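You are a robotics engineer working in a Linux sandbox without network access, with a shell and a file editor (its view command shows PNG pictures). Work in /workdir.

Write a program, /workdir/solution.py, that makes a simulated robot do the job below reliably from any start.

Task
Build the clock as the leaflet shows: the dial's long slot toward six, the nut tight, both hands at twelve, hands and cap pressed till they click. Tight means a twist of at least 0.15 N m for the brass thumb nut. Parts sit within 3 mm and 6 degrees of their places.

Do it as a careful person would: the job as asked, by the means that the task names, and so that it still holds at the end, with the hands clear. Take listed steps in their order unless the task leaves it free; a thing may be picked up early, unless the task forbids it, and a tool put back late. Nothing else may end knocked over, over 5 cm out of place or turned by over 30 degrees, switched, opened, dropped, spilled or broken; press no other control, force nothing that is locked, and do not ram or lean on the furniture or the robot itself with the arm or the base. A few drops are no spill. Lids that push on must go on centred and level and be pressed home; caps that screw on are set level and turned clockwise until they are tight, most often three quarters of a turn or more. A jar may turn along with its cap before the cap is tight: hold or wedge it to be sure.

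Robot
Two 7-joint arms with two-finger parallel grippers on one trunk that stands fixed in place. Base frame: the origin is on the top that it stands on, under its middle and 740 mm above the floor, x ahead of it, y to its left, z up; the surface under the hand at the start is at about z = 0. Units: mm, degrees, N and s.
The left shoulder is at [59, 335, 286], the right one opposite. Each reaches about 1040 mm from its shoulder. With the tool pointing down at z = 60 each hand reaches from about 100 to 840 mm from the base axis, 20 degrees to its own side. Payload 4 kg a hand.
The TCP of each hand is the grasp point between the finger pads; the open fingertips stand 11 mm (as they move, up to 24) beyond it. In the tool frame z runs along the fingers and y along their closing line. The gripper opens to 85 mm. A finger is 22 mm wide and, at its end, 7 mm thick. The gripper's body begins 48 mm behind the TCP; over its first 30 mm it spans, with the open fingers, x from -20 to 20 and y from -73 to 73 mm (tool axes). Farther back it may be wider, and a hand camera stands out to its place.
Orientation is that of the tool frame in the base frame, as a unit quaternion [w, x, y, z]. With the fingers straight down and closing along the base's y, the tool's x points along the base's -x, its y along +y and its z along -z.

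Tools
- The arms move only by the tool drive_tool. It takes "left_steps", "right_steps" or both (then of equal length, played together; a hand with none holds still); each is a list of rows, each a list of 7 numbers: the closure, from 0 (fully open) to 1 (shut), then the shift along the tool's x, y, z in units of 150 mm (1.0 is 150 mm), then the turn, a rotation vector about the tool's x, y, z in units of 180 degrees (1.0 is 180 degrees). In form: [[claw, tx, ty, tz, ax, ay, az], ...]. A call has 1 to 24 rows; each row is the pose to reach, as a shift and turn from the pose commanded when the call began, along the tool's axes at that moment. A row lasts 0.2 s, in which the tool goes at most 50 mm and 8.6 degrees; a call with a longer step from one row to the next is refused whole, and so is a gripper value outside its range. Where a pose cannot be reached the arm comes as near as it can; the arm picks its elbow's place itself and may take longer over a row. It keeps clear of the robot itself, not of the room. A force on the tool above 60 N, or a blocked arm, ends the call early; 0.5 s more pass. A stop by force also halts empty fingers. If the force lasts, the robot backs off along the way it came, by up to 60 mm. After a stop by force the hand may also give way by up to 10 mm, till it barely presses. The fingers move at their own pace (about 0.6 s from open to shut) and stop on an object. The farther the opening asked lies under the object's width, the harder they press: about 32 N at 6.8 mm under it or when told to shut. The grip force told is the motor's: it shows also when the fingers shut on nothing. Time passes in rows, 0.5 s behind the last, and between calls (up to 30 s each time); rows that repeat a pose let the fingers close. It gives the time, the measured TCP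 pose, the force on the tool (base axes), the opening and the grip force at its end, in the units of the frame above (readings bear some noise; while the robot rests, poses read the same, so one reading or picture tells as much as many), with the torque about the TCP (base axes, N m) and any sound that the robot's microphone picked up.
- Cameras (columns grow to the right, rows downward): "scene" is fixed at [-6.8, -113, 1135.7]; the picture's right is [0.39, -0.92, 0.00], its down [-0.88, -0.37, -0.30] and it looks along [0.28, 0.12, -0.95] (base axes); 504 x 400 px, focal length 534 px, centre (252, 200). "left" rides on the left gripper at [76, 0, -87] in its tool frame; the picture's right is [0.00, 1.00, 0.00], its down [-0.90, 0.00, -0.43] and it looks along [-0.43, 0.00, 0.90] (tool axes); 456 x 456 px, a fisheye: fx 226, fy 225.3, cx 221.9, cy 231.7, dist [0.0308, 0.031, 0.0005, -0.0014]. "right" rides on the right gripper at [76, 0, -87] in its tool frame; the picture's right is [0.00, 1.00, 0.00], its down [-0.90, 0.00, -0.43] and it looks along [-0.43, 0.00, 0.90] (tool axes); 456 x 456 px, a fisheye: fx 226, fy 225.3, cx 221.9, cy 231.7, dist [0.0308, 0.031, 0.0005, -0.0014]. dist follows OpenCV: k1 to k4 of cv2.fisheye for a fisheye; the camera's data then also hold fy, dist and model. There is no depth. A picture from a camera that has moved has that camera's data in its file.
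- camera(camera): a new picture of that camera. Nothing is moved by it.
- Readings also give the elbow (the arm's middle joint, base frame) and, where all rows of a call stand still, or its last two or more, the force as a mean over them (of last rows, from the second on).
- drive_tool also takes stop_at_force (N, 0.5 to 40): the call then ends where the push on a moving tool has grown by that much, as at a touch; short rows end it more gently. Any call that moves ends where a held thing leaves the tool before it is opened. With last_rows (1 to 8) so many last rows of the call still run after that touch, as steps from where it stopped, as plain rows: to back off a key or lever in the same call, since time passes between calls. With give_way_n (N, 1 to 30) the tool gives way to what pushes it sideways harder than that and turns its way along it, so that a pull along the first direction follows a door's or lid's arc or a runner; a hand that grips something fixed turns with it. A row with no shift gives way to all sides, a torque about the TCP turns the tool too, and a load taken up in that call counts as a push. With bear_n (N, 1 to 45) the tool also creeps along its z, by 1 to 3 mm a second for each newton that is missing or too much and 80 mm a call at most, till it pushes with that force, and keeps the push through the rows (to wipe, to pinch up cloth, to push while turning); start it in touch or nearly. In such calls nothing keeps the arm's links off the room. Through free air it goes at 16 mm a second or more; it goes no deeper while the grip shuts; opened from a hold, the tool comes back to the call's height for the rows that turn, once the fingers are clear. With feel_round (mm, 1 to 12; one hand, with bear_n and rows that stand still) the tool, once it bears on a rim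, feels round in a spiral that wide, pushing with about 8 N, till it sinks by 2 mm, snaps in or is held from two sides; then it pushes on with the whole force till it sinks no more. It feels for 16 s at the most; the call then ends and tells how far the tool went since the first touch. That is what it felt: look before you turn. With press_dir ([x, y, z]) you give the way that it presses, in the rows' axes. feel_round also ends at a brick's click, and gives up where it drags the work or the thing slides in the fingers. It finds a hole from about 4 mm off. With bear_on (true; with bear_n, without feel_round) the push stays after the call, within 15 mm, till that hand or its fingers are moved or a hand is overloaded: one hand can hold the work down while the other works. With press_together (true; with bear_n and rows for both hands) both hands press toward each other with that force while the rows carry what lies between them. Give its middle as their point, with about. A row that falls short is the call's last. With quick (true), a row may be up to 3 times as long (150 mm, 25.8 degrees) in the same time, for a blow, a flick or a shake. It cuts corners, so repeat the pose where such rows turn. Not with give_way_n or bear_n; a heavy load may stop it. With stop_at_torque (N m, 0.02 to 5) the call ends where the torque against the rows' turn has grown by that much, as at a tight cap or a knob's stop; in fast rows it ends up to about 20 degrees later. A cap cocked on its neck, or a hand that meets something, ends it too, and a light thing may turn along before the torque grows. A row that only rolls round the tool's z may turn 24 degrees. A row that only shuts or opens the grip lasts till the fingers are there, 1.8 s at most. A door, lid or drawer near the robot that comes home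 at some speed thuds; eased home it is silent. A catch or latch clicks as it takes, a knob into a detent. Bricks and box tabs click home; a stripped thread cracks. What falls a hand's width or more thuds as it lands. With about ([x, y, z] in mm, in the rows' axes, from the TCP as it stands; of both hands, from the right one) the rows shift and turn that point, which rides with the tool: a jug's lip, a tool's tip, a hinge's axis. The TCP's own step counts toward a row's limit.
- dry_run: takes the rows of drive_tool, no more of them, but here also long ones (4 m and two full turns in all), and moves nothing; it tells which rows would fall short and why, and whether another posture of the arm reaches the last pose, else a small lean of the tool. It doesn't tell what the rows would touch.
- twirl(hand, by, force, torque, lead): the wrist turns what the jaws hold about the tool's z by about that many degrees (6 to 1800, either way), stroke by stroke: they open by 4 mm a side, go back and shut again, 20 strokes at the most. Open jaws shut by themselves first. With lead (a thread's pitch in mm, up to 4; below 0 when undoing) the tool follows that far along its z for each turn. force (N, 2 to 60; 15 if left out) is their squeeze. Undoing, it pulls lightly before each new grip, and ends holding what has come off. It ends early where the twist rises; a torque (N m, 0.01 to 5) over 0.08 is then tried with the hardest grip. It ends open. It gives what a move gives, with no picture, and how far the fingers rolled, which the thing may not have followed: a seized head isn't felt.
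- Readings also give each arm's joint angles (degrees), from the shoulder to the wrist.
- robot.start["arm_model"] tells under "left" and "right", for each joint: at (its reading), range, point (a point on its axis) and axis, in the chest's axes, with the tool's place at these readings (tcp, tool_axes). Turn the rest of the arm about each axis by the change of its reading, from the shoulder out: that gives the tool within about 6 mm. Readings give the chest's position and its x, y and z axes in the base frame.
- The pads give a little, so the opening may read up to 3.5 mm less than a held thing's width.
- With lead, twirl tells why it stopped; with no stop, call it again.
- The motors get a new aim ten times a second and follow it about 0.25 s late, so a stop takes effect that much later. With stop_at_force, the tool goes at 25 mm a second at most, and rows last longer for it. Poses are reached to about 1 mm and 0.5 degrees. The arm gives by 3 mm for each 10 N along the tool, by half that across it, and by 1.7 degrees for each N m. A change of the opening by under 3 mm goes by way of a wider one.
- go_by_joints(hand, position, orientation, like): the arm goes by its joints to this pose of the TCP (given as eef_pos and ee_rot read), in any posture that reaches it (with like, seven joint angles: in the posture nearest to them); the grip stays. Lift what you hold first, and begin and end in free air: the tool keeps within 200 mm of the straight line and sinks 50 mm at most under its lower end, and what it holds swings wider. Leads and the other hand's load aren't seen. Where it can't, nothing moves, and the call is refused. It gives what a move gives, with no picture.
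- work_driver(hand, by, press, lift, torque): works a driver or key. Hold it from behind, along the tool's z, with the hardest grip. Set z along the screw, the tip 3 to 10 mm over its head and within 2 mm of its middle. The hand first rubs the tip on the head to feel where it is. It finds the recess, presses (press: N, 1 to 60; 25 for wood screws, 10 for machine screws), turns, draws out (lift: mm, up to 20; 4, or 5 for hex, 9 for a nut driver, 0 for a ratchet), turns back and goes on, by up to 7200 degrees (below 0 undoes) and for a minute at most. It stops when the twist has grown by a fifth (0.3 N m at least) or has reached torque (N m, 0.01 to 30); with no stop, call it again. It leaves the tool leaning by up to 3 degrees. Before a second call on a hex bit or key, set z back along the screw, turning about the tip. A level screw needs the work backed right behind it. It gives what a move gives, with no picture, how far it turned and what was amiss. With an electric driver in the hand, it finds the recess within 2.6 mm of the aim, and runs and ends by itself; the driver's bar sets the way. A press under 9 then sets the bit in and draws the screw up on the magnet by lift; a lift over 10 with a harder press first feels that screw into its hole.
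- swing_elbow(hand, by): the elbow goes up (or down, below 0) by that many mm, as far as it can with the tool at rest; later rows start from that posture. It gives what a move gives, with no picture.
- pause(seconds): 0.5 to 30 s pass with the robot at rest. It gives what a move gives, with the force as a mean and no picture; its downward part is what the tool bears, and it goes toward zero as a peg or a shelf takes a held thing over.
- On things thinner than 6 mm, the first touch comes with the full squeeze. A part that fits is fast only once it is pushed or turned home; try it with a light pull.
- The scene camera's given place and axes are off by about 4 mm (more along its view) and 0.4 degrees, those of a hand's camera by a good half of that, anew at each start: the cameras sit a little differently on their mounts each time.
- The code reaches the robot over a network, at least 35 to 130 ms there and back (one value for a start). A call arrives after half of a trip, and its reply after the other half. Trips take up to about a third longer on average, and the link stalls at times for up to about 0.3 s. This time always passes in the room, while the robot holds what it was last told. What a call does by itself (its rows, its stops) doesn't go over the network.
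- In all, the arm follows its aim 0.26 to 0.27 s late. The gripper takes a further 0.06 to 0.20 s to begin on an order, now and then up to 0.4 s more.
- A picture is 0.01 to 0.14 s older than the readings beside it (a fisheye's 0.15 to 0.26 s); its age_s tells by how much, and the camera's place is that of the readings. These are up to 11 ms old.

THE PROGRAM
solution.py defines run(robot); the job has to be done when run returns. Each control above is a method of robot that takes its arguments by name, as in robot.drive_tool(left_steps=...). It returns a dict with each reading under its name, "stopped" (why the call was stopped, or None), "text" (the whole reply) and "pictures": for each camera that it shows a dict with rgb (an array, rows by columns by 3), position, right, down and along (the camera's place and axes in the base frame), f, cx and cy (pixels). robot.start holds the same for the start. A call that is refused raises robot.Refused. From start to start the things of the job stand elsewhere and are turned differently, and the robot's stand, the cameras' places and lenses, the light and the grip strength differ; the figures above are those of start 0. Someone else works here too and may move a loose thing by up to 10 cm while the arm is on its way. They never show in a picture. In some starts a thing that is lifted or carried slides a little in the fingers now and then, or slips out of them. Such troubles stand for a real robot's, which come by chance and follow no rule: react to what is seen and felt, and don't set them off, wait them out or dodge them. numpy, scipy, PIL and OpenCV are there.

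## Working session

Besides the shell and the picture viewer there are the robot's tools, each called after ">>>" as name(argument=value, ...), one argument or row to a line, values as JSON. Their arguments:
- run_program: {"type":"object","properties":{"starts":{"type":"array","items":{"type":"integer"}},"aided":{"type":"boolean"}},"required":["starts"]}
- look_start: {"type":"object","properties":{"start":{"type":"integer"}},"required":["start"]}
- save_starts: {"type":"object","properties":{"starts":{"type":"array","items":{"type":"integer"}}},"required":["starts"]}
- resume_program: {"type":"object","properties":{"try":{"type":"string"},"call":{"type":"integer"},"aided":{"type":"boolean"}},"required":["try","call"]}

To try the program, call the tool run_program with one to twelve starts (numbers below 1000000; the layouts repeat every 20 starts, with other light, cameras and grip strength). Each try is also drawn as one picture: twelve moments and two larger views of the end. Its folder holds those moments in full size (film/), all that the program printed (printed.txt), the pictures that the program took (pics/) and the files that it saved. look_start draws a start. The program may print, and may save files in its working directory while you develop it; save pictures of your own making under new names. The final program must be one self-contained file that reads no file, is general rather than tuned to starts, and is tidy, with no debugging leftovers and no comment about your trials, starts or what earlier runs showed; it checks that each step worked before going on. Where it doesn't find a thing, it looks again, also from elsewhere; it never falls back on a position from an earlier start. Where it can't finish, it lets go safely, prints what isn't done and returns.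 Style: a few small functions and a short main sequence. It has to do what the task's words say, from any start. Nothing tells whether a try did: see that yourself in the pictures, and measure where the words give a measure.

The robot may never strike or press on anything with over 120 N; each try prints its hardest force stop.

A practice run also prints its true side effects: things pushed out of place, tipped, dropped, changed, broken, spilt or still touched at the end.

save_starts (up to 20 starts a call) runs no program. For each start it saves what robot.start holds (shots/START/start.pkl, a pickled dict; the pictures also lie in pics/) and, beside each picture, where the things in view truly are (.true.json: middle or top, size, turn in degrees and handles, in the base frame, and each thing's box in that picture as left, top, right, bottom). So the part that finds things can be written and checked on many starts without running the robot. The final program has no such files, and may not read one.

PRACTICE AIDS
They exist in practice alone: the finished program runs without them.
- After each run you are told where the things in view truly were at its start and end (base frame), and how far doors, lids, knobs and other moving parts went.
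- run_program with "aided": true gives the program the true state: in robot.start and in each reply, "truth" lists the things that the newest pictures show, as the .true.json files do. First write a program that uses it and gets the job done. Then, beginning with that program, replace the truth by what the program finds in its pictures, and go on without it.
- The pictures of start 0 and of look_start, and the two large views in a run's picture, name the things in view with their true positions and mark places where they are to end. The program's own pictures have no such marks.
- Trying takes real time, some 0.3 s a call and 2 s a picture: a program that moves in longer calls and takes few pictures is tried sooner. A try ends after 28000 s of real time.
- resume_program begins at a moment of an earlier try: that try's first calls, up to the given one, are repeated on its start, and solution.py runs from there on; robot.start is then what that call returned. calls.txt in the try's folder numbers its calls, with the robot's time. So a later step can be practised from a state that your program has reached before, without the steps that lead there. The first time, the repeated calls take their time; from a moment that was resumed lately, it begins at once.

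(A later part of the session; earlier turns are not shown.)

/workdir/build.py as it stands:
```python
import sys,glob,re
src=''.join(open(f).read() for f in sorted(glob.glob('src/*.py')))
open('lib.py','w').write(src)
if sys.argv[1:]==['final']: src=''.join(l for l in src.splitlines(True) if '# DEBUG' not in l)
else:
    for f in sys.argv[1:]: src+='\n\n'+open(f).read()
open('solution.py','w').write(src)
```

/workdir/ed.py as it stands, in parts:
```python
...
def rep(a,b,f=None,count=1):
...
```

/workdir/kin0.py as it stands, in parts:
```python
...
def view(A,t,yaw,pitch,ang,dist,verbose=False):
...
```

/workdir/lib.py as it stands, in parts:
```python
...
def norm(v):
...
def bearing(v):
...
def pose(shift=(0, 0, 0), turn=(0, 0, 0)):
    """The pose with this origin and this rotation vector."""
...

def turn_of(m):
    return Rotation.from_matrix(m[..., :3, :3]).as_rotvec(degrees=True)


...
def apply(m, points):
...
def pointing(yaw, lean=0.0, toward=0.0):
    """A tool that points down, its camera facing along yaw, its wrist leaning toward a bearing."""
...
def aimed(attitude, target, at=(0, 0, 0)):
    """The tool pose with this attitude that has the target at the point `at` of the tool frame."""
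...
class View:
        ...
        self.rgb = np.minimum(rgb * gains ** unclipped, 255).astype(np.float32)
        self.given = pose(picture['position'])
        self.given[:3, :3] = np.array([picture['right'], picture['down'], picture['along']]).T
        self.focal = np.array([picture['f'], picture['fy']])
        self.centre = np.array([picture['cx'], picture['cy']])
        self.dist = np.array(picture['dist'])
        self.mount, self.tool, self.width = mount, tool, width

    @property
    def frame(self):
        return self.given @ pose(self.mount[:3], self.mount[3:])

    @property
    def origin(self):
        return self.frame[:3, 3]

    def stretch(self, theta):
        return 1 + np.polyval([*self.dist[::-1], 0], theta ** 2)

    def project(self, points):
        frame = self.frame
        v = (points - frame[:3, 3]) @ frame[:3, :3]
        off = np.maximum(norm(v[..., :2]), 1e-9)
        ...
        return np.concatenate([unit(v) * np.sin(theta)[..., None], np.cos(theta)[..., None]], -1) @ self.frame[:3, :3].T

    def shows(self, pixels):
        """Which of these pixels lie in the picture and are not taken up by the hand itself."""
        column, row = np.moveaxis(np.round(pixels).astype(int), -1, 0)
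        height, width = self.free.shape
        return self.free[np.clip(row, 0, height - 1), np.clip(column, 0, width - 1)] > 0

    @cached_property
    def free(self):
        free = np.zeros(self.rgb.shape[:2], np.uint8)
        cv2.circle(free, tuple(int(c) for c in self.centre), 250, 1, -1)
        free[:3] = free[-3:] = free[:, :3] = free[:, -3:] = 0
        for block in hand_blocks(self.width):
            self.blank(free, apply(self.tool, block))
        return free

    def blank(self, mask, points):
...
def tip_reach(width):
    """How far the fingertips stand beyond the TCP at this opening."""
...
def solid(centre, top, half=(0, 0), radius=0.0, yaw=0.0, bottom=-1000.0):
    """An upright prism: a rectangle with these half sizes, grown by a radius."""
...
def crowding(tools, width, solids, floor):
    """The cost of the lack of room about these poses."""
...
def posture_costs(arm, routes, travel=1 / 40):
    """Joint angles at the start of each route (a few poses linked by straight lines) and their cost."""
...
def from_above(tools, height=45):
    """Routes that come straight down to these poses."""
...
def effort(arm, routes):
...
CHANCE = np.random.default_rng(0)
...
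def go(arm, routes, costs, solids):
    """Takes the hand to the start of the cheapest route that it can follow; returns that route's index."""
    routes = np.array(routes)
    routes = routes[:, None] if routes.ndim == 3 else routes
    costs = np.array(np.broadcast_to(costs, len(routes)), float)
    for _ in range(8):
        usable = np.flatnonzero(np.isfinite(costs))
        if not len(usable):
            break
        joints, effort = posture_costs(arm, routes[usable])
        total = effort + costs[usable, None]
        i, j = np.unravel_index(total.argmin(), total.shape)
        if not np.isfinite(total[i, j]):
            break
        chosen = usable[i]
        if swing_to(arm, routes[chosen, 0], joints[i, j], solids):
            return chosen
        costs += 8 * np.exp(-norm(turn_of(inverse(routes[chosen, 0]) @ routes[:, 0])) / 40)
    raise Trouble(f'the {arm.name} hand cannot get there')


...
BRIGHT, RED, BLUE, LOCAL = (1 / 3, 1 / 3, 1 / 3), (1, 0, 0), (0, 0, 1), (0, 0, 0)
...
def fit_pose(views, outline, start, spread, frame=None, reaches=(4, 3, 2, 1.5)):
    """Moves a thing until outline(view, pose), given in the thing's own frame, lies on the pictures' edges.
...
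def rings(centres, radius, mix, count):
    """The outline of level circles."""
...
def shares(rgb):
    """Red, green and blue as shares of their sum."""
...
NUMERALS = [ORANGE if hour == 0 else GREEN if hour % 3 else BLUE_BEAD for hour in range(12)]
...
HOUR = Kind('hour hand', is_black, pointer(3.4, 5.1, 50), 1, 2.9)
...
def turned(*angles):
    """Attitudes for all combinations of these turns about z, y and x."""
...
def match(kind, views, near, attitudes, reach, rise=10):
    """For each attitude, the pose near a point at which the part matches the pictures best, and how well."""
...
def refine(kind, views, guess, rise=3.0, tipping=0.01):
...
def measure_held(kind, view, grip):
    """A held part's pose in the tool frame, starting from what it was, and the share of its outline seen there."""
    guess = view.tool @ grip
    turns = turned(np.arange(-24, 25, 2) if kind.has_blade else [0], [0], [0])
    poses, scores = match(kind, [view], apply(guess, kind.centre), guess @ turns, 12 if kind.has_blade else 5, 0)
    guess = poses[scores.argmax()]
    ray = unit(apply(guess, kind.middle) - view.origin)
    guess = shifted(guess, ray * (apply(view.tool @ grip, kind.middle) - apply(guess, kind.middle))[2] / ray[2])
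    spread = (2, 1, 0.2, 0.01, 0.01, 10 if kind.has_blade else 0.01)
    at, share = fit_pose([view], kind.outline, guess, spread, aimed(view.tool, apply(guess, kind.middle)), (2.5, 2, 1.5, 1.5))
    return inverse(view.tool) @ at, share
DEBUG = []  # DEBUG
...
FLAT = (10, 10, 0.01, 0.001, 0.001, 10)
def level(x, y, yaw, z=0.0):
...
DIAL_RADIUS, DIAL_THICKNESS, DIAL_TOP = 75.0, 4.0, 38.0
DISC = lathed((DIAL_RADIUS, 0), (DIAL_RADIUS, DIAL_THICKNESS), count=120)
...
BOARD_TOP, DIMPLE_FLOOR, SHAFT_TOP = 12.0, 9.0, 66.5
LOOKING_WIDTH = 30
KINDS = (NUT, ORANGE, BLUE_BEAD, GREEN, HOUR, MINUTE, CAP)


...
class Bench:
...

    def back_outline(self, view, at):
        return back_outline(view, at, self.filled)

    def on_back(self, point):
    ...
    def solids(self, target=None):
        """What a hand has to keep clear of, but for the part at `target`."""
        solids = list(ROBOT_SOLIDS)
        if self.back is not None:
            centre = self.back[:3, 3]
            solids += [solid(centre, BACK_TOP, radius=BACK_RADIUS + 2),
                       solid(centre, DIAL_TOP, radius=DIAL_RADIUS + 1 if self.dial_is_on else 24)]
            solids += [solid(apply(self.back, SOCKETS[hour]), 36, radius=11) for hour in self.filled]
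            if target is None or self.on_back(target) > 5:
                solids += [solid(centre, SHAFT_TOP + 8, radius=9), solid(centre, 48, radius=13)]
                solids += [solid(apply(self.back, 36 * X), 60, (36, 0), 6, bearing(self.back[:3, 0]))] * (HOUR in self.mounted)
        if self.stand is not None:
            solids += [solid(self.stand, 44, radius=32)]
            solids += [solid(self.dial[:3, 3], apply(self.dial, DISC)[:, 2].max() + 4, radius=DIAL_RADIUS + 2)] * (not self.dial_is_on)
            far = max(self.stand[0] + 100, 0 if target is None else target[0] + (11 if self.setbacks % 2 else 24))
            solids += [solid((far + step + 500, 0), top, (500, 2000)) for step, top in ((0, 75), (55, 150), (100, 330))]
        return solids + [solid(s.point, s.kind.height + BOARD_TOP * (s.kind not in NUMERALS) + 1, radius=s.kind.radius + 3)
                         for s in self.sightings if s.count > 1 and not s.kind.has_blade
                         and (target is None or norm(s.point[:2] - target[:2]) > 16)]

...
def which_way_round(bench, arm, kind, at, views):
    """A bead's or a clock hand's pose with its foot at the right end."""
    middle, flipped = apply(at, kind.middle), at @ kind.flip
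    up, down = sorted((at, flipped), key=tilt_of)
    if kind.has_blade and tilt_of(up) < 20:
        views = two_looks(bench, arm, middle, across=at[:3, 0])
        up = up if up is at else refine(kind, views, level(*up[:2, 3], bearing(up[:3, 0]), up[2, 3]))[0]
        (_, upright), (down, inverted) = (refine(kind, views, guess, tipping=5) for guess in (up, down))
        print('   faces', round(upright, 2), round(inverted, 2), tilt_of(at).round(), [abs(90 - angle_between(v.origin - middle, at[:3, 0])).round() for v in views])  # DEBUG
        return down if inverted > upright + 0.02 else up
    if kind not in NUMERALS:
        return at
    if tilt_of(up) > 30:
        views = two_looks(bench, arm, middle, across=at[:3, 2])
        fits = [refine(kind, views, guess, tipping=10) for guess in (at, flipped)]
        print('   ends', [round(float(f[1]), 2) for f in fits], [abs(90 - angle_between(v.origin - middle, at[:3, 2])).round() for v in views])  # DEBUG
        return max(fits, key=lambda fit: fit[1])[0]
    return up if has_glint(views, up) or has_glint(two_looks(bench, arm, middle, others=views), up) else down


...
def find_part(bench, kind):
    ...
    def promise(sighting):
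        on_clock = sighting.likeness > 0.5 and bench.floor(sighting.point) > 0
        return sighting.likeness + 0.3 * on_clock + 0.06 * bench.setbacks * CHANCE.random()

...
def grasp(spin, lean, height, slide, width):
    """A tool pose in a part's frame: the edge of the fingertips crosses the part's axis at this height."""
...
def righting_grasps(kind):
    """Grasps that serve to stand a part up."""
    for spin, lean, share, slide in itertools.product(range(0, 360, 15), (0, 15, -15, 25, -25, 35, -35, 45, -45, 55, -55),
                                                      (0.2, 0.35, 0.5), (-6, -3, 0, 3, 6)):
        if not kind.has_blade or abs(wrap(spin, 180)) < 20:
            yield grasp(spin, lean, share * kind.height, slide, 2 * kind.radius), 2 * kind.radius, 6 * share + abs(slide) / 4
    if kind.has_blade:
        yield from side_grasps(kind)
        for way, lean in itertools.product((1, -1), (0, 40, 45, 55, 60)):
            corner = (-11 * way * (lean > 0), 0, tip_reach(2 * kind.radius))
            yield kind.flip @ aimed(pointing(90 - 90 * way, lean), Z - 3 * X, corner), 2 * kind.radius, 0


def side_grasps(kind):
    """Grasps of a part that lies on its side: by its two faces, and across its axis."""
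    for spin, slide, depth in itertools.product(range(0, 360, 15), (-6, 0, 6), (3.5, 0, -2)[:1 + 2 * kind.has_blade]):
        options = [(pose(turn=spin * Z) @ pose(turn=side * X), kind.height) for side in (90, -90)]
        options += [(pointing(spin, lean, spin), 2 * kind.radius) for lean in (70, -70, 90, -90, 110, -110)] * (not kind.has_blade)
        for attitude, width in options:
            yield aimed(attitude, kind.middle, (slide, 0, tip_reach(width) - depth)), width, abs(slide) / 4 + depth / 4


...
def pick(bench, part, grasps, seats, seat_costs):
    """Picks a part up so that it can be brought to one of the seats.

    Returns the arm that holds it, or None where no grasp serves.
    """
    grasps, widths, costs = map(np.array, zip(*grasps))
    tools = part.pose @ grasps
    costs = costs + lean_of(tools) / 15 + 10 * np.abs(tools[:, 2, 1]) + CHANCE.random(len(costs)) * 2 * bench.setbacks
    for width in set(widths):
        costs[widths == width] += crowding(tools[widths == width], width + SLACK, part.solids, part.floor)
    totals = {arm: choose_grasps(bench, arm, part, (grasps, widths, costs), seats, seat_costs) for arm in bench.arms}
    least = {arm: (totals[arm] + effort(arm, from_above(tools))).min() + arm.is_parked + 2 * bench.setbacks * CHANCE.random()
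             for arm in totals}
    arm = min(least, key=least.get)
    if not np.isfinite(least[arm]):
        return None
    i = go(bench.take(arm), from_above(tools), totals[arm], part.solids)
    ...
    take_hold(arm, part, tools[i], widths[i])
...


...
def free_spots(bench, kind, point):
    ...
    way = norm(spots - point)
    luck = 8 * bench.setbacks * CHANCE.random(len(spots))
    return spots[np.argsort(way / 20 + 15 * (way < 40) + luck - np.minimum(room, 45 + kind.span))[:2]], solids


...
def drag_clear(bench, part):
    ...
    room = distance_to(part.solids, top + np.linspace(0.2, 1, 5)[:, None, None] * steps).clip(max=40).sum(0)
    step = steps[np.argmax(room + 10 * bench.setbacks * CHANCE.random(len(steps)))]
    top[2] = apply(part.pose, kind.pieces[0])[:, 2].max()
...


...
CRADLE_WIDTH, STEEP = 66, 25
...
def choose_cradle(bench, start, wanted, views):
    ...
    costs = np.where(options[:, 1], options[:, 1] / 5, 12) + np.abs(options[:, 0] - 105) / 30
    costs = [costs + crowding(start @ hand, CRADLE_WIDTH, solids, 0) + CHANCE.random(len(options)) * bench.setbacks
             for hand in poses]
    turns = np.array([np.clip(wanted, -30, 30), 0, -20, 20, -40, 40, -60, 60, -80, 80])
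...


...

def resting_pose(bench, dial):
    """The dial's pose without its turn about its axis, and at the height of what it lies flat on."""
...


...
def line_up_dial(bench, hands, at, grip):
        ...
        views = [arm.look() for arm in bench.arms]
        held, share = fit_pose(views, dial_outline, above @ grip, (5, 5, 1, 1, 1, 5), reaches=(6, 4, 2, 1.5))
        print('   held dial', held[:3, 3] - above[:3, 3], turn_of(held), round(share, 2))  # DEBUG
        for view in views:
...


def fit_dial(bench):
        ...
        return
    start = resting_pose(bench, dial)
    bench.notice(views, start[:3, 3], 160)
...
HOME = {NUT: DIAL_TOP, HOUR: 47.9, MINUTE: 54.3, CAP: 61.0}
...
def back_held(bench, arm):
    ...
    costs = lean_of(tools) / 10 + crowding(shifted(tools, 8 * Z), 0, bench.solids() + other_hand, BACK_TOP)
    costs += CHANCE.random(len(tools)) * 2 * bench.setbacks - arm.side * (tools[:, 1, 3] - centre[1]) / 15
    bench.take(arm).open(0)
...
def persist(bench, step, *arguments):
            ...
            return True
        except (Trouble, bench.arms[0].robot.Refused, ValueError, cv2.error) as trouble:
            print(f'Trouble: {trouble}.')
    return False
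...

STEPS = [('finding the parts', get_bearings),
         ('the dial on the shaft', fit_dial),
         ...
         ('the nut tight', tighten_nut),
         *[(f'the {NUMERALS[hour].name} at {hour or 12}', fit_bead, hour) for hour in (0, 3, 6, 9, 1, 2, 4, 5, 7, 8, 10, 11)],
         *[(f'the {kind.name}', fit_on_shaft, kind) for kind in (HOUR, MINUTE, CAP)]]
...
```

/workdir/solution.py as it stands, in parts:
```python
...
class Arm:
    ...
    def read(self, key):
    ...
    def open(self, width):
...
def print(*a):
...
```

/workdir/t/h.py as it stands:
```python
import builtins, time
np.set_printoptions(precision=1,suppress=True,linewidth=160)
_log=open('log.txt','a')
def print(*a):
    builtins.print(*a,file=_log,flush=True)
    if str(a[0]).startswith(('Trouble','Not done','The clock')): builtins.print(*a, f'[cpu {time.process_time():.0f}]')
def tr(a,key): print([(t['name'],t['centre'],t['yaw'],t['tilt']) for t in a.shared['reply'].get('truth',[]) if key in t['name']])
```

```bash
cd /workdir; cat runs/056_start135/log.txt | cut -c1-220; tail -25 runs/056_start135/calls.txt | cut -c1-200; ls runs/056_start135/pics | tail -8
```

```text
   saw minute hand right [ 190. -439.   10.] (array([ 207.6, -460. ,    0.9]), np.float64(0.0)) [(0.0, 0.95, 0.83)]
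   faces 0.94 0.53 0.0 [np.float64(1.0), np.float64(0.0)]
     ~ drive_tool None stopped in row 12 (right hand): the force on the tool changed by as mu
   drag right [-31.  18.   0.] 24.0 [-0.1 -0.1  3.5] [-0.6 -0.4  3.1]
   dragged [1.3 0.  3.7]
   saw minute hand right [ 175. -434.    8.] (array([ 177.3, -441.4,    0.9]), np.float64(0.0)) [(0.0, 0.99, 0.87)]
   faces 0.96 0.66 0.0 [np.float64(1.0), np.float64(0.0)]
   pick right lean 35.0 yaw 120.0 cost 8.3
   width 15.7 16.0
   down right [370.  260.    1.5] tilt 0.0 lean 35.0
   saw minute hand left [349. 272.   8.] (array([370.5, 260.3,   0.5]), np.float64(0.0)) [(0.0, 0.98, 0.88)]
   faces 0.95 0.73 0.0 [np.float64(2.0), np.float64(2.0)]
   pick left lean 0.0 yaw -30.0 cost 0.0
   width 15.7 16.0
     ~ go_by_joints thud stopped (left hand): the held thing left the tool; the commanded pose 
758 1519.4 s drive_tool
759 1522.3 s drive_tool
760 1523.5 s drive_tool
761 1528.0 s go_by_joints
762 1531.0 s go_by_joints
763 1535.0 s drive_tool
764 1535.1 s camera
765 1538.5 s go_by_joints
766 1540.6 s go_by_joints
767 1540.7 s camera
768 1546.2 s go_by_joints
769 1548.2 s go_by_joints
770 1548.2 s camera
771 1551.1 s go_by_joints
772 1552.7 s go_by_joints
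773 1552.7 s camera
774 1554.9 s go_by_joints
775 1556.5 s go_by_joints
776 1557.8 s drive_tool
777 1559.3 s drive_tool
778 1562.0 s drive_tool
779 1563.0 s drive_tool
780 1565.4 s drive_tool
781 1568.7 s go_by_joints
782 1578.1 s go_by_joints
825_left.json
825_left.png
828_left.json
828_left.png
832_left.json
832_left.png
835_left.json
835_left.png
```

View /workdir/runs/056_start135/film.png

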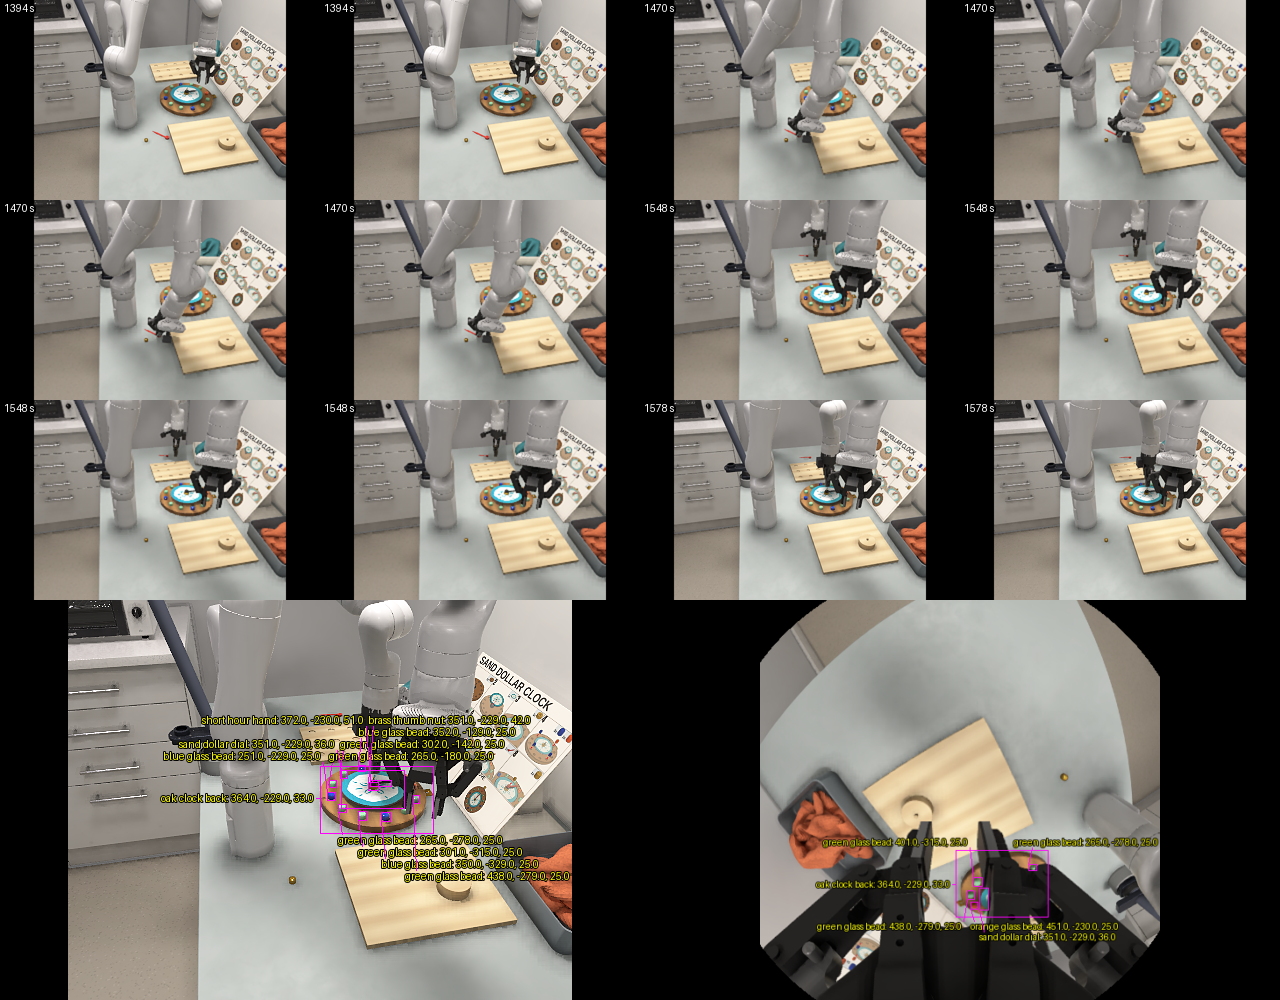

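```bash
cd /workdir; cat src/f_back.py; python3 build.py final; python3 - <<'EOF'
import ast,re,collections
src=open('solution.py').read()
tree=ast.parse(src)
names=collections.Counter(re.findall(r'[A-Za-z_][A-Za-z_0-9]*',src))
defs=set()
for n in ast.walk(tree):
    if isinstance(n,(ast.FunctionDef,ast.ClassDef)): defs.add(n.name)
    if isinstance(n,ast.Name) and isinstance(n.ctx,ast.Store): defs.add(n.id)
    if isinstance(n,ast.Attribute) and isinstance(n.ctx,ast.Store): defs.add(n.attr)
    if isinstance(n,ast.arg): defs.add(n.arg)
print('once:',[d for d in defs if names[d]==1])
for f in ast.walk(tree):
    if isinstance(f,ast.FunctionDef):
        st={n.id for n in ast.walk(f) if isinstance(n,ast.Name) and isinstance(n.ctx,ast.Store)}|{a.arg for a in f.args.args}
        ld={n.id for n in ast.walk(f) if isinstance(n,ast.Name) and isinstance(n.ctx,ast.Load)}
        u=st-ld-{'_','self'}
        if u: print(f.name,u)
print(len(src.splitlines()), [ (i+1,len(l)) for i,l in enumerate(src.splitlines()) if len(l)>125])
print(sum(isinstance(n,ast.FunctionDef) for n in ast.walk(tree)))
EOF
grep -n "DEBUG\|print(" solution.py
```

```text
# ---------------------------------------------------------------- the back and the dial

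BACK_TOP, BACK_RADIUS, HUB_TOP = 22.0, 124.0, 34.0
SOCKET_RING, SOCKET_RADIUS, SOCKET_FLOOR = 100.0, 9.45, 15.7
SOCKETS = SOCKET_RING * heading(-30.0 * np.arange(12))
SEATED_BEAD = np.maximum(BEAD[0] + SOCKET_FLOOR * Z, (-99, -99, BACK_TOP))
FLAT = (10, 10, 0.01, 0.001, 0.001, 10)


def level(x, y, yaw, z=0.0):
    return pose((x, y, z), yaw * Z)


def warmth(rgb):
    """About 0 for the table, 0.13 for pine, 0.27 for oak and 0.4 for brass."""
    r, _, b = shares(rgb)
    return r - b


def ring_mean(values, shown, step, inner, outer):
    """Around each cell, the mean of the shown values between two radii."""
    ticks = np.arange(-np.ceil(outer / step), np.ceil(outer / step) + 1) * step
    radius = np.hypot(*np.meshgrid(ticks, ticks))
    kernel = ((radius >= inner) & (radius <= outer)).astype(np.float32)
    total, count = (cv2.filter2D(v.astype(np.float32), -1, kernel / kernel.sum(), borderType=cv2.BORDER_CONSTANT)
                    for v in (values * shown, shown))
    return total / np.maximum(count, 0.45)


def back_outline(view, at, filled=()):
    """The back's rim and sockets.  Its x axis points to twelve; `filled` lists the hours that have a bead."""
    empty = np.setdiff1d(np.arange(12), filled)
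    beads = [silhouette([SEATED_BEAD + SOCKETS[hour]], view, at, NUMERALS[hour].mix, 5) for hour in filled]
    return joined(rings(BACK_TOP * Z, BACK_RADIUS, BLUE, 90),
                  rings(SOCKETS[empty] + BACK_TOP * Z, SOCKET_RADIUS, BRIGHT, 16), *beads)


def spot_back(view):
    """The rough pose of the oak back, up to a turn of whole hours; None if the picture lacks it."""
    points, rgb, shown = plan_view(view, view.origin * [1, 1, 0] + BACK_TOP * Z, 380, 2.5)
    oak = np.clip(warmth(rgb) / 0.22, 0, 1) * ~is_red(rgb)
    score = ring_mean(oak, shown, 2.5, 100, 122) - ring_mean(oak, shown, 2.5, 127, 140)
    score += np.minimum(score, 0.5) + ring_mean(oak, shown, 2.5, 80, 122) - 1
    centre = points[np.unravel_index(score.argmax(), score.shape)]
    if score.max() < 0.4:
        return None
    turns = np.arange(0, 360, 1.5)
    pixels = view.project(centre + SOCKET_RING * heading(turns)[:, None] + circle(5, 0, 6))
    colour = np.log(sample(view.rgb, pixels).clip(0) + 20).mean(1)
    shown = view.shows(pixels).all(1)
    dark = norm(colour - np.percentile(colour[shown], [70, 50, 50], axis=0).diagonal())
    wave = np.sum((dark - dark[shown].mean()) * shown * np.exp(12j * np.radians(turns)))
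    return level(*centre[:2], np.degrees(np.angle(wave)) / 12)


def turned_to_twelve(views, back):
    """The back's pose turned by whole hours so that its x axis points to the brass hanger."""
    patch = grid(np.arange(128, 148, 3), np.arange(-10, 11, 4), [1])
    options = [back @ level(0, 0, 30 * hour) for hour in range(12)]
    brass = np.zeros(12)
    for view in views:
        pixels = view.project(apply(np.array(options), patch))
        shown = view.shows(pixels) & (norm(view.hit(pixels, BACK_TOP)[..., :2] - back[:2, 3]) > BACK_RADIUS + 3)
        brass += np.sum(is_brass(sample(view.rgb, pixels).clip(0)) & shown, 1) / np.maximum(shown.sum(1), 10)
    order = np.argsort(brass)
    return options[order[-1]], (brass[order[-1]] - brass[order[-2]]) / len(views)


DIAL_RADIUS, DIAL_THICKNESS, DIAL_TOP = 75.0, 4.0, 38.0
DISC = lathed((DIAL_RADIUS, 0), (DIAL_RADIUS, DIAL_THICKNESS), count=120)


def oval(angle, middle, length, width):
    """The outline of a mark on the dial that lies along a spoke."""
    spokes, at = circle(1, 0, 12), level(0, 0, angle, DIAL_THICKNESS)
    tangents = unit(np.cross(Z, spokes) * [length, width, 0]) @ at[:3, :3].T
    return apply(at, middle * X + spokes * [length, width, 0]), tangents, np.resize(RED, spokes.shape)


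MARKS = [oval(180, 34.5, 9.2, 1.9)] + [oval(side * angle, *size) for side in (1, -1) for angle, *size in
                                       ((15.6, 47.2, 3, 3), (68, 48.5, 5.7, 1.7), (144, 46.3, 5.7, 1.7))]


def dial_outline(view, at):
    """The dial's rim and marks.  Its x axis points away from the long slot."""
    return joined(rings(DIAL_THICKNESS * Z, DIAL_RADIUS - 0.3, LOCAL, 90), *MARKS)


def is_teal(rgb):
    r, g, b = shares(rgb)
    return np.minimum(g, b) - r > 0.06


def dial_turn(views, at):
    """The dial's pose turned about its axis so that its marks lie on dark places."""
    options = at @ turned(range(360), [0], [0])
    points, tangents, _ = joined(*MARKS)
    outward = np.cross(tangents, Z)
    contrast = np.zeros(len(options))
    for view in views:
        inner, outer = (view.project(apply(options, points + step * outward)) for step in (-1.5, 3))
        rise = np.log(sample(view.rgb[..., 0], outer).clip(20) / sample(view.rgb[..., 0], inner).clip(20))
        contrast += np.mean(rise.clip(-0.3, 0.3) * view.shows(inner) * view.shows(outer), 1)
    return options[contrast.argmax()]


def spot_dial(views, near, half, step, slopes=(np.eye(4),)):
    """The rough pose, up to a turn about its axis, at which the pictures best show the dial's teal border."""
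    best, found = 0.6, None
    for z, slope in itertools.product(range(4, 60, 12), slopes):
        score = 0
        for view in views:
            points, rgb, shown = plan_view(view, near * [1, 1, 0] + z * Z, half, step, slope)
            teal = is_teal(rgb)
            score += np.maximum(sum(sign * ring_mean(teal, shown, step, *radii)
                                    for sign, *radii in ((1, 64, 74), (-1, 78, 90), (-1, 0, 55))), 0)
        if score.max() > best:
            best, found = score.max(), aimed(slope, points[np.unravel_index(score.argmax(), score.shape)], DIAL_THICKNESS * Z)
    print('   spot', None if found is None else (found[:3, 3], tilt_of(found).round()), round(best, 2))  # DEBUG
    return found


def measure_dial(views, near):
    """The pose of the dial, which may lean, from close pictures; None if they don't show it."""
    slopes = [np.eye(4)] + [pose(turn=tilt * way) for tilt in (12, 24) for way in circle(1, 0, 8)]
    at = spot_dial(views, near, 150, 3, slopes)
    if at is None:
        return None
    at, _ = fit_pose(views, lambda *_: rings(DIAL_THICKNESS * Z, DIAL_RADIUS - 0.3, RED, 90), at, (10, 10, 10, 8, 8, 0.01),
                     reaches=(8, 6, 4, 2))
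    at, share = fit_pose(views, dial_outline, dial_turn(views, at), (5, 5, 5, 3, 3, 10))
    print('   dial', at[:3, 3], bearing(at[:3, 0]).round(1), tilt_of(at).round(1), round(share, 2))  # DEBUG
    if tilt_of(at) < 2.5:
        at, share = fit_pose(views, dial_outline, level(*at[:2, 3], bearing(at[:3, 0]), at[2, 3]), (5, 5, 5, 0.001, 0.001, 5))
    return at if share > 0.45 else None


def sight_back(views, filled):
    """Where one of these pictures shows the back best; None if none does."""
    fits = [fit_pose([view], lambda *at: back_outline(*at, filled), guess, (10, 10, 10, 1, 1, 10), reaches=(6, 4, 2, 1.5))
            for view in views for guess in [spot_back(view)] if guess is not None]
    at, share = max(fits, key=lambda fit: fit[1], default=(None, 0))
    return level(*at[:2, 3], bearing(at[:3, 0])) if share > 0.5 else None
once: ['run', '__post_init__']
is_black {'g'}
match {'score'}
dial_outline {'view', 'at'}
resting_pose {'bench'}
line_up_dial {'share'}
2095 [(876, 126), (997, 126), (1011, 126), (1099, 127), (1102, 135), (1390, 131), (2085, 126)]
201
2070:            print(f'Trouble: {trouble}.')
2095:    print('Not done: ' + ', '.join(step[0] for step in left) + '.' if left else 'The clock is built.')
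```

```bash
cd /workdir; cp -r src src_old_0045; cat > /tmp/e.py <<'EOF'
exec(open('ed.py').read())
rep("""    r, g, b = shares(rgb)
    grey =""","""    r, _, b = shares(rgb)
    grey =""")
rep("def resting_pose(bench, dial):","def resting_pose(dial):")
rep("start = resting_pose(bench, dial)","start = resting_pose(dial)")
rep("""        held, share = fit_pose(views, dial_outline, above @ grip, (5, 5, 1, 1, 1, 5), reaches=(6, 4, 2, 1.5))
        print('   held dial', held[:3, 3] - above[:3, 3], turn_of(held), round(share, 2))  # DEBUG""",
"""        held, _ = fit_pose(views, dial_outline, above @ grip, (5, 5, 1, 1, 1, 5), reaches=(6, 4, 2, 1.5))
        print('   held dial', held[:3, 3] - above[:3, 3], turn_of(held), round(_, 2))  # DEBUG""")
rep("""        joints, effort = posture_costs(arm, routes[usable])
        total = effort + costs[usable, None]""","""        joints, total = posture_costs(arm, routes[usable])
        total += costs[usable, None]""")
rep("""    at, share = fit_pose([view], kind.outline, guess, spread, aimed(view.tool, apply(guess, kind.middle)), (2.5, 2, 1.5, 1.5))""",
"""    frame = aimed(view.tool, apply(guess, kind.middle))
    at, share = fit_pose([view], kind.outline, guess, spread, frame, (2.5, 2, 1.5, 1.5))""")
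rep("""            best, found = score.max(), aimed(slope, points[np.unravel_index(score.argmax(), score.shape)], DIAL_THICKNESS * Z)""",
"""            middle = points[np.unravel_index(score.argmax(), score.shape)]
            best, found = score.max(), aimed(slope, middle, DIAL_THICKNESS * Z)""")
rep("""        at, share = fit_pose(views, dial_outline, level(*at[:2, 3], bearing(at[:3, 0]), at[2, 3]), (5, 5, 5, 0.001, 0.001, 5))""",
"""        at, share = fit_pose(views, dial_outline, levelled(at, at[2, 3]), (5, 5, 5, 0.001, 0.001, 5))""")
rep("""    return level(*at[:2, 3], bearing(at[:3, 0])) if share > 0.5 else None""","""    return levelled(at) if share > 0.5 else None""")
rep("""refine(kind, views, level(*up[:2, 3], bearing(up[:3, 0]), up[2, 3]))[0]""","""refine(kind, views, levelled(up, up[2, 3]))[0]""")
rep("""def level(x, y, yaw, z=0.0):
    return pose((x, y, z), yaw * Z)


""","")
rep("""def turn_of(m):""","""def level(x, y, yaw, z=0.0):
    return pose((x, y, z), yaw * Z)


def levelled(m, z=0.0):
    return level(*m[:2, 3], bearing(m[:3, 0]), z)


def turn_of(m):""")
rep("""            if target is None or self.on_back(target) > 5:
                solids += [solid(centre, SHAFT_TOP + 8, radius=9), solid(centre, 48, radius=13)]
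                solids += [solid(apply(self.back, 36 * X), 60, (36, 0), 6, bearing(self.back[:3, 0]))] * (HOUR in self.mounted)
        if self.stand is not None:
            solids += [solid(self.stand, 44, radius=32)]
            solids += [solid(self.dial[:3, 3], apply(self.dial, DISC)[:, 2].max() + 4, radius=DIAL_RADIUS + 2)] * (not self.dial_is_on)
""","""            if target is None or self.on_back(target) > 5:
                solids += [solid(centre, SHAFT_TOP + 8, radius=9), solid(centre, 48, radius=13)]
                if HOUR in self.mounted:
                    solids.append(solid(apply(self.back, 36 * X), 60, (36, 0), 6, bearing(self.back[:3, 0])))
        if self.stand is not None:
            solids.append(solid(self.stand, 44, radius=32))
            if not self.dial_is_on:
                solids.append(solid(self.dial[:3, 3], apply(self.dial, DISC)[:, 2].max() + 4, radius=DIAL_RADIUS + 2))
""")
rep("""            yield grasp(spin, lean, share * kind.height, slide, 2 * kind.radius), 2 * kind.radius, 6 * share + abs(slide) / 4""",
"""            yield grasp(spin, lean, share * kind.height, slide, width), width, 6 * share + abs(slide) / 4""")
rep("""    for spin, lean, share, slide in itertools.product(range(0, 360, 15), (0, 15, -15, 25, -25, 35, -35, 45, -45, 55, -55),
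                                                      (0.2, 0.35, 0.5), (-6, -3, 0, 3, 6)):""",
"""    width, leans = 2 * kind.radius, (0, 15, -15, 25, -25, 35, -35, 45, -45, 55, -55)
    for spin, lean, share, slide in itertools.product(range(0, 360, 15), leans, (0.2, 0.35, 0.5), (-6, -3, 0, 3, 6)):""")
rep("""            corner = (-11 * way * (lean > 0), 0, tip_reach(2 * kind.radius))
            yield kind.flip @ aimed(pointing(90 - 90 * way, lean), Z - 3 * X, corner), 2 * kind.radius, 0""",
"""            corner = (-11 * way * (lean > 0), 0, tip_reach(width))
            yield kind.flip @ aimed(pointing(90 - 90 * way, lean), Z - 3 * X, corner), width, 0""")
rep("""        options += [(pointing(spin, lean, spin), 2 * kind.radius) for lean in (70, -70, 90, -90, 110, -110)] * (not kind.has_blade)""",
"""        if not kind.has_blade:
            options += [(pointing(spin, lean, spin), 2 * kind.radius) for lean in (70, -70, 90, -90, 110, -110)]""")
rep("""         *[(f'the {NUMERALS[hour].name} at {hour or 12}', fit_bead, hour) for hour in (0, 3, 6, 9, 1, 2, 4, 5, 7, 8, 10, 11)],""",
"""         *[(f'the {NUMERALS[hour].name} at {hour or 12}', fit_bead, hour) for hour in BEAD_ORDER],""")
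rep("""STEPS = [(""","""BEAD_ORDER = (0, 3, 6, 9, 1, 2, 4, 5, 7, 8, 10, 11)
STEPS = [(""")
rep("""        except (Trouble, bench.arms[0].robot.Refused, ValueError, cv2.error) as trouble:
            print(f'Trouble: {trouble}.')""","""        except Exception as trouble:
            if not isinstance(trouble, Trouble): import traceback; print(traceback.format_exc())  # DEBUG
            print(f'Trouble: {trouble}.')""")
EOF
python3 -c "exec(open('/tmp/e.py').read())"; python3 build.py final; awk 'length>122{print FILENAME":"NR": "$0}' solution.py; python3 build.py t/h.py; python3 -c "import ast;ast.parse(open('solution.py').read()); exec(open('lib.py').read())"; cat fin.sh; cat lg.sh
```

```text
solution.py:794:         return turned(yaw + np.add.outer([0, 180], np.arange(-10, 11, 5)).ravel(), [-14, 0, 14], [-80, -40, 0, 40, 80, 180])
solution.py:1013:     at, _ = fit_pose(views, lambda *_: rings(DIAL_THICKNESS * Z, DIAL_RADIUS - 0.3, RED, 90), at, (10, 10, 10, 8, 8, 0.01),
solution.py:1113:         return solids + [solid(s.point, s.kind.height + BOARD_TOP * (s.kind not in NUMERALS) + 1, radius=s.kind.radius + 3)
solution.py:1246:         at, share = fit_pose(views, bench.back_outline, rough, (*FLAT, 3, 3, 3, 0.25, 0.25, 0.1), reaches=(8, 6, 4, 2, 1.5))
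solution.py:1430:     least = {arm: (totals[arm] + effort(arm, from_above(tools))).min() + arm.is_parked + 2 * bench.setbacks * CHANCE.random()
solution.py:1822:             poses, scores = match(kind, views, apply(bench.back, foot + kind.centre), attitudes, 14 if kind.has_blade else 3)
solution.py:1825:             return at if share > 0.4 and scores.max() > 0.4 and norm(at[:2, 3]) < 3 and at[2, 3] > HOME[kind] - 5 else None
#!/bin/bash
# closing facts of each try of a run, and a montage of the last pictures
for r in runs/$1_*; do echo "$(basename $r) $(grep -E 'on shaft (hour|minute|cap)|snap|pop|thud|crack' $r/log.txt | sed -E 's/ +/ /g; s/on shaft //; s/~ [a-z_]+ //; s/ None//; s/ hand//; s/ [0-9.]+ [0-9.]+$//' | tr -d '\n' | cut -c1-330)"; done
python3 - $1 <<'P'
import sys,glob
from PIL import Image,ImageDraw
rs=sorted(glob.glob(f'runs/{sys.argv[1]}_*')); W=Image.new('RGB',(4*330,330*((len(rs)+3)//4)))
for k,r in enumerate(rs):
    f=sorted(glob.glob(r+'/pics/*t.png'),key=lambda p:int(p.split('/')[-1].split('_')[0]))[-1]
    im=Image.open(f).convert('RGB').crop((40,0,416,376)).resize((330,330),Image.LANCZOS); ImageDraw.Draw(im).text((3,3),r[5:],fill='yellow'); W.paste(im,(k%4*330,k//4*330))
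W.save('v/fin.png')
P
#!/bin/bash
# compact log
grep -v -E '^   (back|squeeze|width|twirl|spot|held dial)|^    press|~ drive_tool None stopped in row' $1/log.txt | sed -E 's/np.float64//g; s/array//g; s/ +/ /g' | cut -c1-${2:-170}
```

```bash
cd /workdir; cat > /tmp/e.py <<'EOF'
exec(open('ed.py').read())
rep("""        return turned(yaw + np.add.outer([0, 180], np.arange(-10, 11, 5)).ravel(), [-14, 0, 14], [-80, -40, 0, 40, 80, 180])""",
"""        yaws = yaw + np.add.outer([0, 180], np.arange(-10, 11, 5)).ravel()
        return turned(yaws, [-14, 0, 14], [-80, -40, 0, 40, 80, 180])""")
rep("""    at, _ = fit_pose(views, lambda *_: rings(DIAL_THICKNESS * Z, DIAL_RADIUS - 0.3, RED, 90), at, (10, 10, 10, 8, 8, 0.01),
                     reaches=(8, 6, 4, 2))""","""    rim = rings(DIAL_THICKNESS * Z, DIAL_RADIUS - 0.3, RED, 90)
    at, _ = fit_pose(views, lambda *_: rim, at, (10, 10, 10, 8, 8, 0.01), reaches=(8, 6, 4, 2))""")
rep("""        return solids + [solid(s.point, s.kind.height + BOARD_TOP * (s.kind not in NUMERALS) + 1, radius=s.kind.radius + 3)
                         for s in self.sightings if s.count > 1 and not s.kind.has_blade
                         and (target is None or norm(s.point[:2] - target[:2]) > 16)]""",
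"""        return solids + [s.body for s in self.sightings if s.count > 1 and not s.kind.has_blade
                         and (target is None or norm(s.point[:2] - target[:2]) > 16)]""")
rep("""    @cached_property
    def likeness(self):""","""    @property
    def body(self):
        top = self.kind.height + BOARD_TOP * (self.kind not in NUMERALS)
        return solid(self.point, top + 1, radius=self.kind.radius + 3)

    @cached_property
    def likeness(self):""")
rep("""        at, share = fit_pose(views, bench.back_outline, rough, (*FLAT, 3, 3, 3, 0.25, 0.25, 0.1), reaches=(8, 6, 4, 2, 1.5))""",
"""        at, share = fit_pose(views, bench.back_outline, rough, FLAT + MOUNT_PLAY, reaches=(8, 6, 4, 2, 1.5))""")
rep("""LOOKING_WIDTH = 30
""","""LOOKING_WIDTH = 30
MOUNT_PLAY = (3, 3, 3, 0.25, 0.25, 0.1)
""")
rep("""    least = {arm: (totals[arm] + effort(arm, from_above(tools))).min() + arm.is_parked + 2 * bench.setbacks * CHANCE.random()
             for arm in totals}""","""    least = {arm: (totals[arm] + effort(arm, from_above(tools))).min() + arm.is_parked + 2 * bench.whim()
             for arm in totals}""")
rep("""    def back_outline(self, view, at):
        return back_outline""","""    def whim(self, count=None):
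        \"\"\"Chance costs that grow with the setbacks in this step, so that it is tried in another way.\"\"\"
        return self.setbacks * CHANCE.random(count)

    def back_outline(self, view, at):
        return back_outline""")
rep("0.06 * bench.setbacks * CHANCE.random()","0.06 * bench.whim()")
rep("CHANCE.random(len(costs)) * 2 * bench.setbacks","2 * bench.whim(len(costs))")
rep("luck = 8 * bench.setbacks * CHANCE.random(len(spots))\n    return spots[np.argsort(way / 20 + 15 * (way < 40) + luck - np.minimum(room, 45 + kind.span))[:2]], solids",
    "costs = way / 20 + 15 * (way < 40) + 8 * bench.whim(len(spots)) - np.minimum(room, 45 + kind.span)\n    return spots[np.argsort(costs)[:2]], solids")
rep("10 * bench.setbacks * CHANCE.random(len(steps))","10 * bench.whim(len(steps))")
rep("""    costs = [costs + crowding(start @ hand, CRADLE_WIDTH, solids, 0) + CHANCE.random(len(options)) * bench.setbacks
             for hand in poses]""","""    costs = [costs + crowding(start @ hand, CRADLE_WIDTH, solids, 0) + bench.whim(len(options)) for hand in poses]""")
rep("CHANCE.random(len(tools)) * 2 * bench.setbacks","2 * bench.whim(len(tools))")
rep("""            poses, scores = match(kind, views, apply(bench.back, foot + kind.centre), attitudes, 14 if kind.has_blade else 3)
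""","""            centre = apply(bench.back, foot + kind.centre)
            poses, scores = match(kind, views, centre, attitudes, 14 if kind.has_blade else 3)
""")
rep("""            return at if share > 0.4 and scores.max() > 0.4 and norm(at[:2, 3]) < 3 and at[2, 3] > HOME[kind] - 5 else None""",
"""            is_there = min(share, scores.max()) > 0.4 and norm(at[:2, 3]) < 3 and at[2, 3] > HOME[kind] - 5
            return at if is_there else None""")
EOF
python3 -c "exec(open('/tmp/e.py').read())"; python3 build.py final; awk 'length>122{print FILENAME":"NR": "$0}' solution.py; grep -n "setbacks" solution.py; python3 build.py t/h.py; python3 -c "exec(open('lib.py').read())"
```

```text
1083:        self.setbacks = 0
1091:        """Chance costs that grow with the setbacks in this step, so that it is tried in another way."""
1092:        return self.setbacks * CHANCE.random(count)
1122:            far = max(self.stand[0] + 100, 0 if target is None else target[0] + (11 if self.setbacks % 2 else 24))
1742:    if bench.setbacks:
1909:    if not (bench.setbacks and see_on_shaft(bench, bench.take(clock_arm(bench)), NUT) is not None):
1974:    if bench.setbacks and is_in_socket(bench, bench.take(clock_arm(bench)), hour, 2):
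2042:    if not bench.setbacks:
2044:    if not bench.setbacks or see_on_shaft(bench, bench.take(clock_arm(bench)), kind) is None:
2080:    for bench.setbacks in range(7):
2082:            if bench.setbacks:
2084:            if bench.setbacks and bench.sightings:
```

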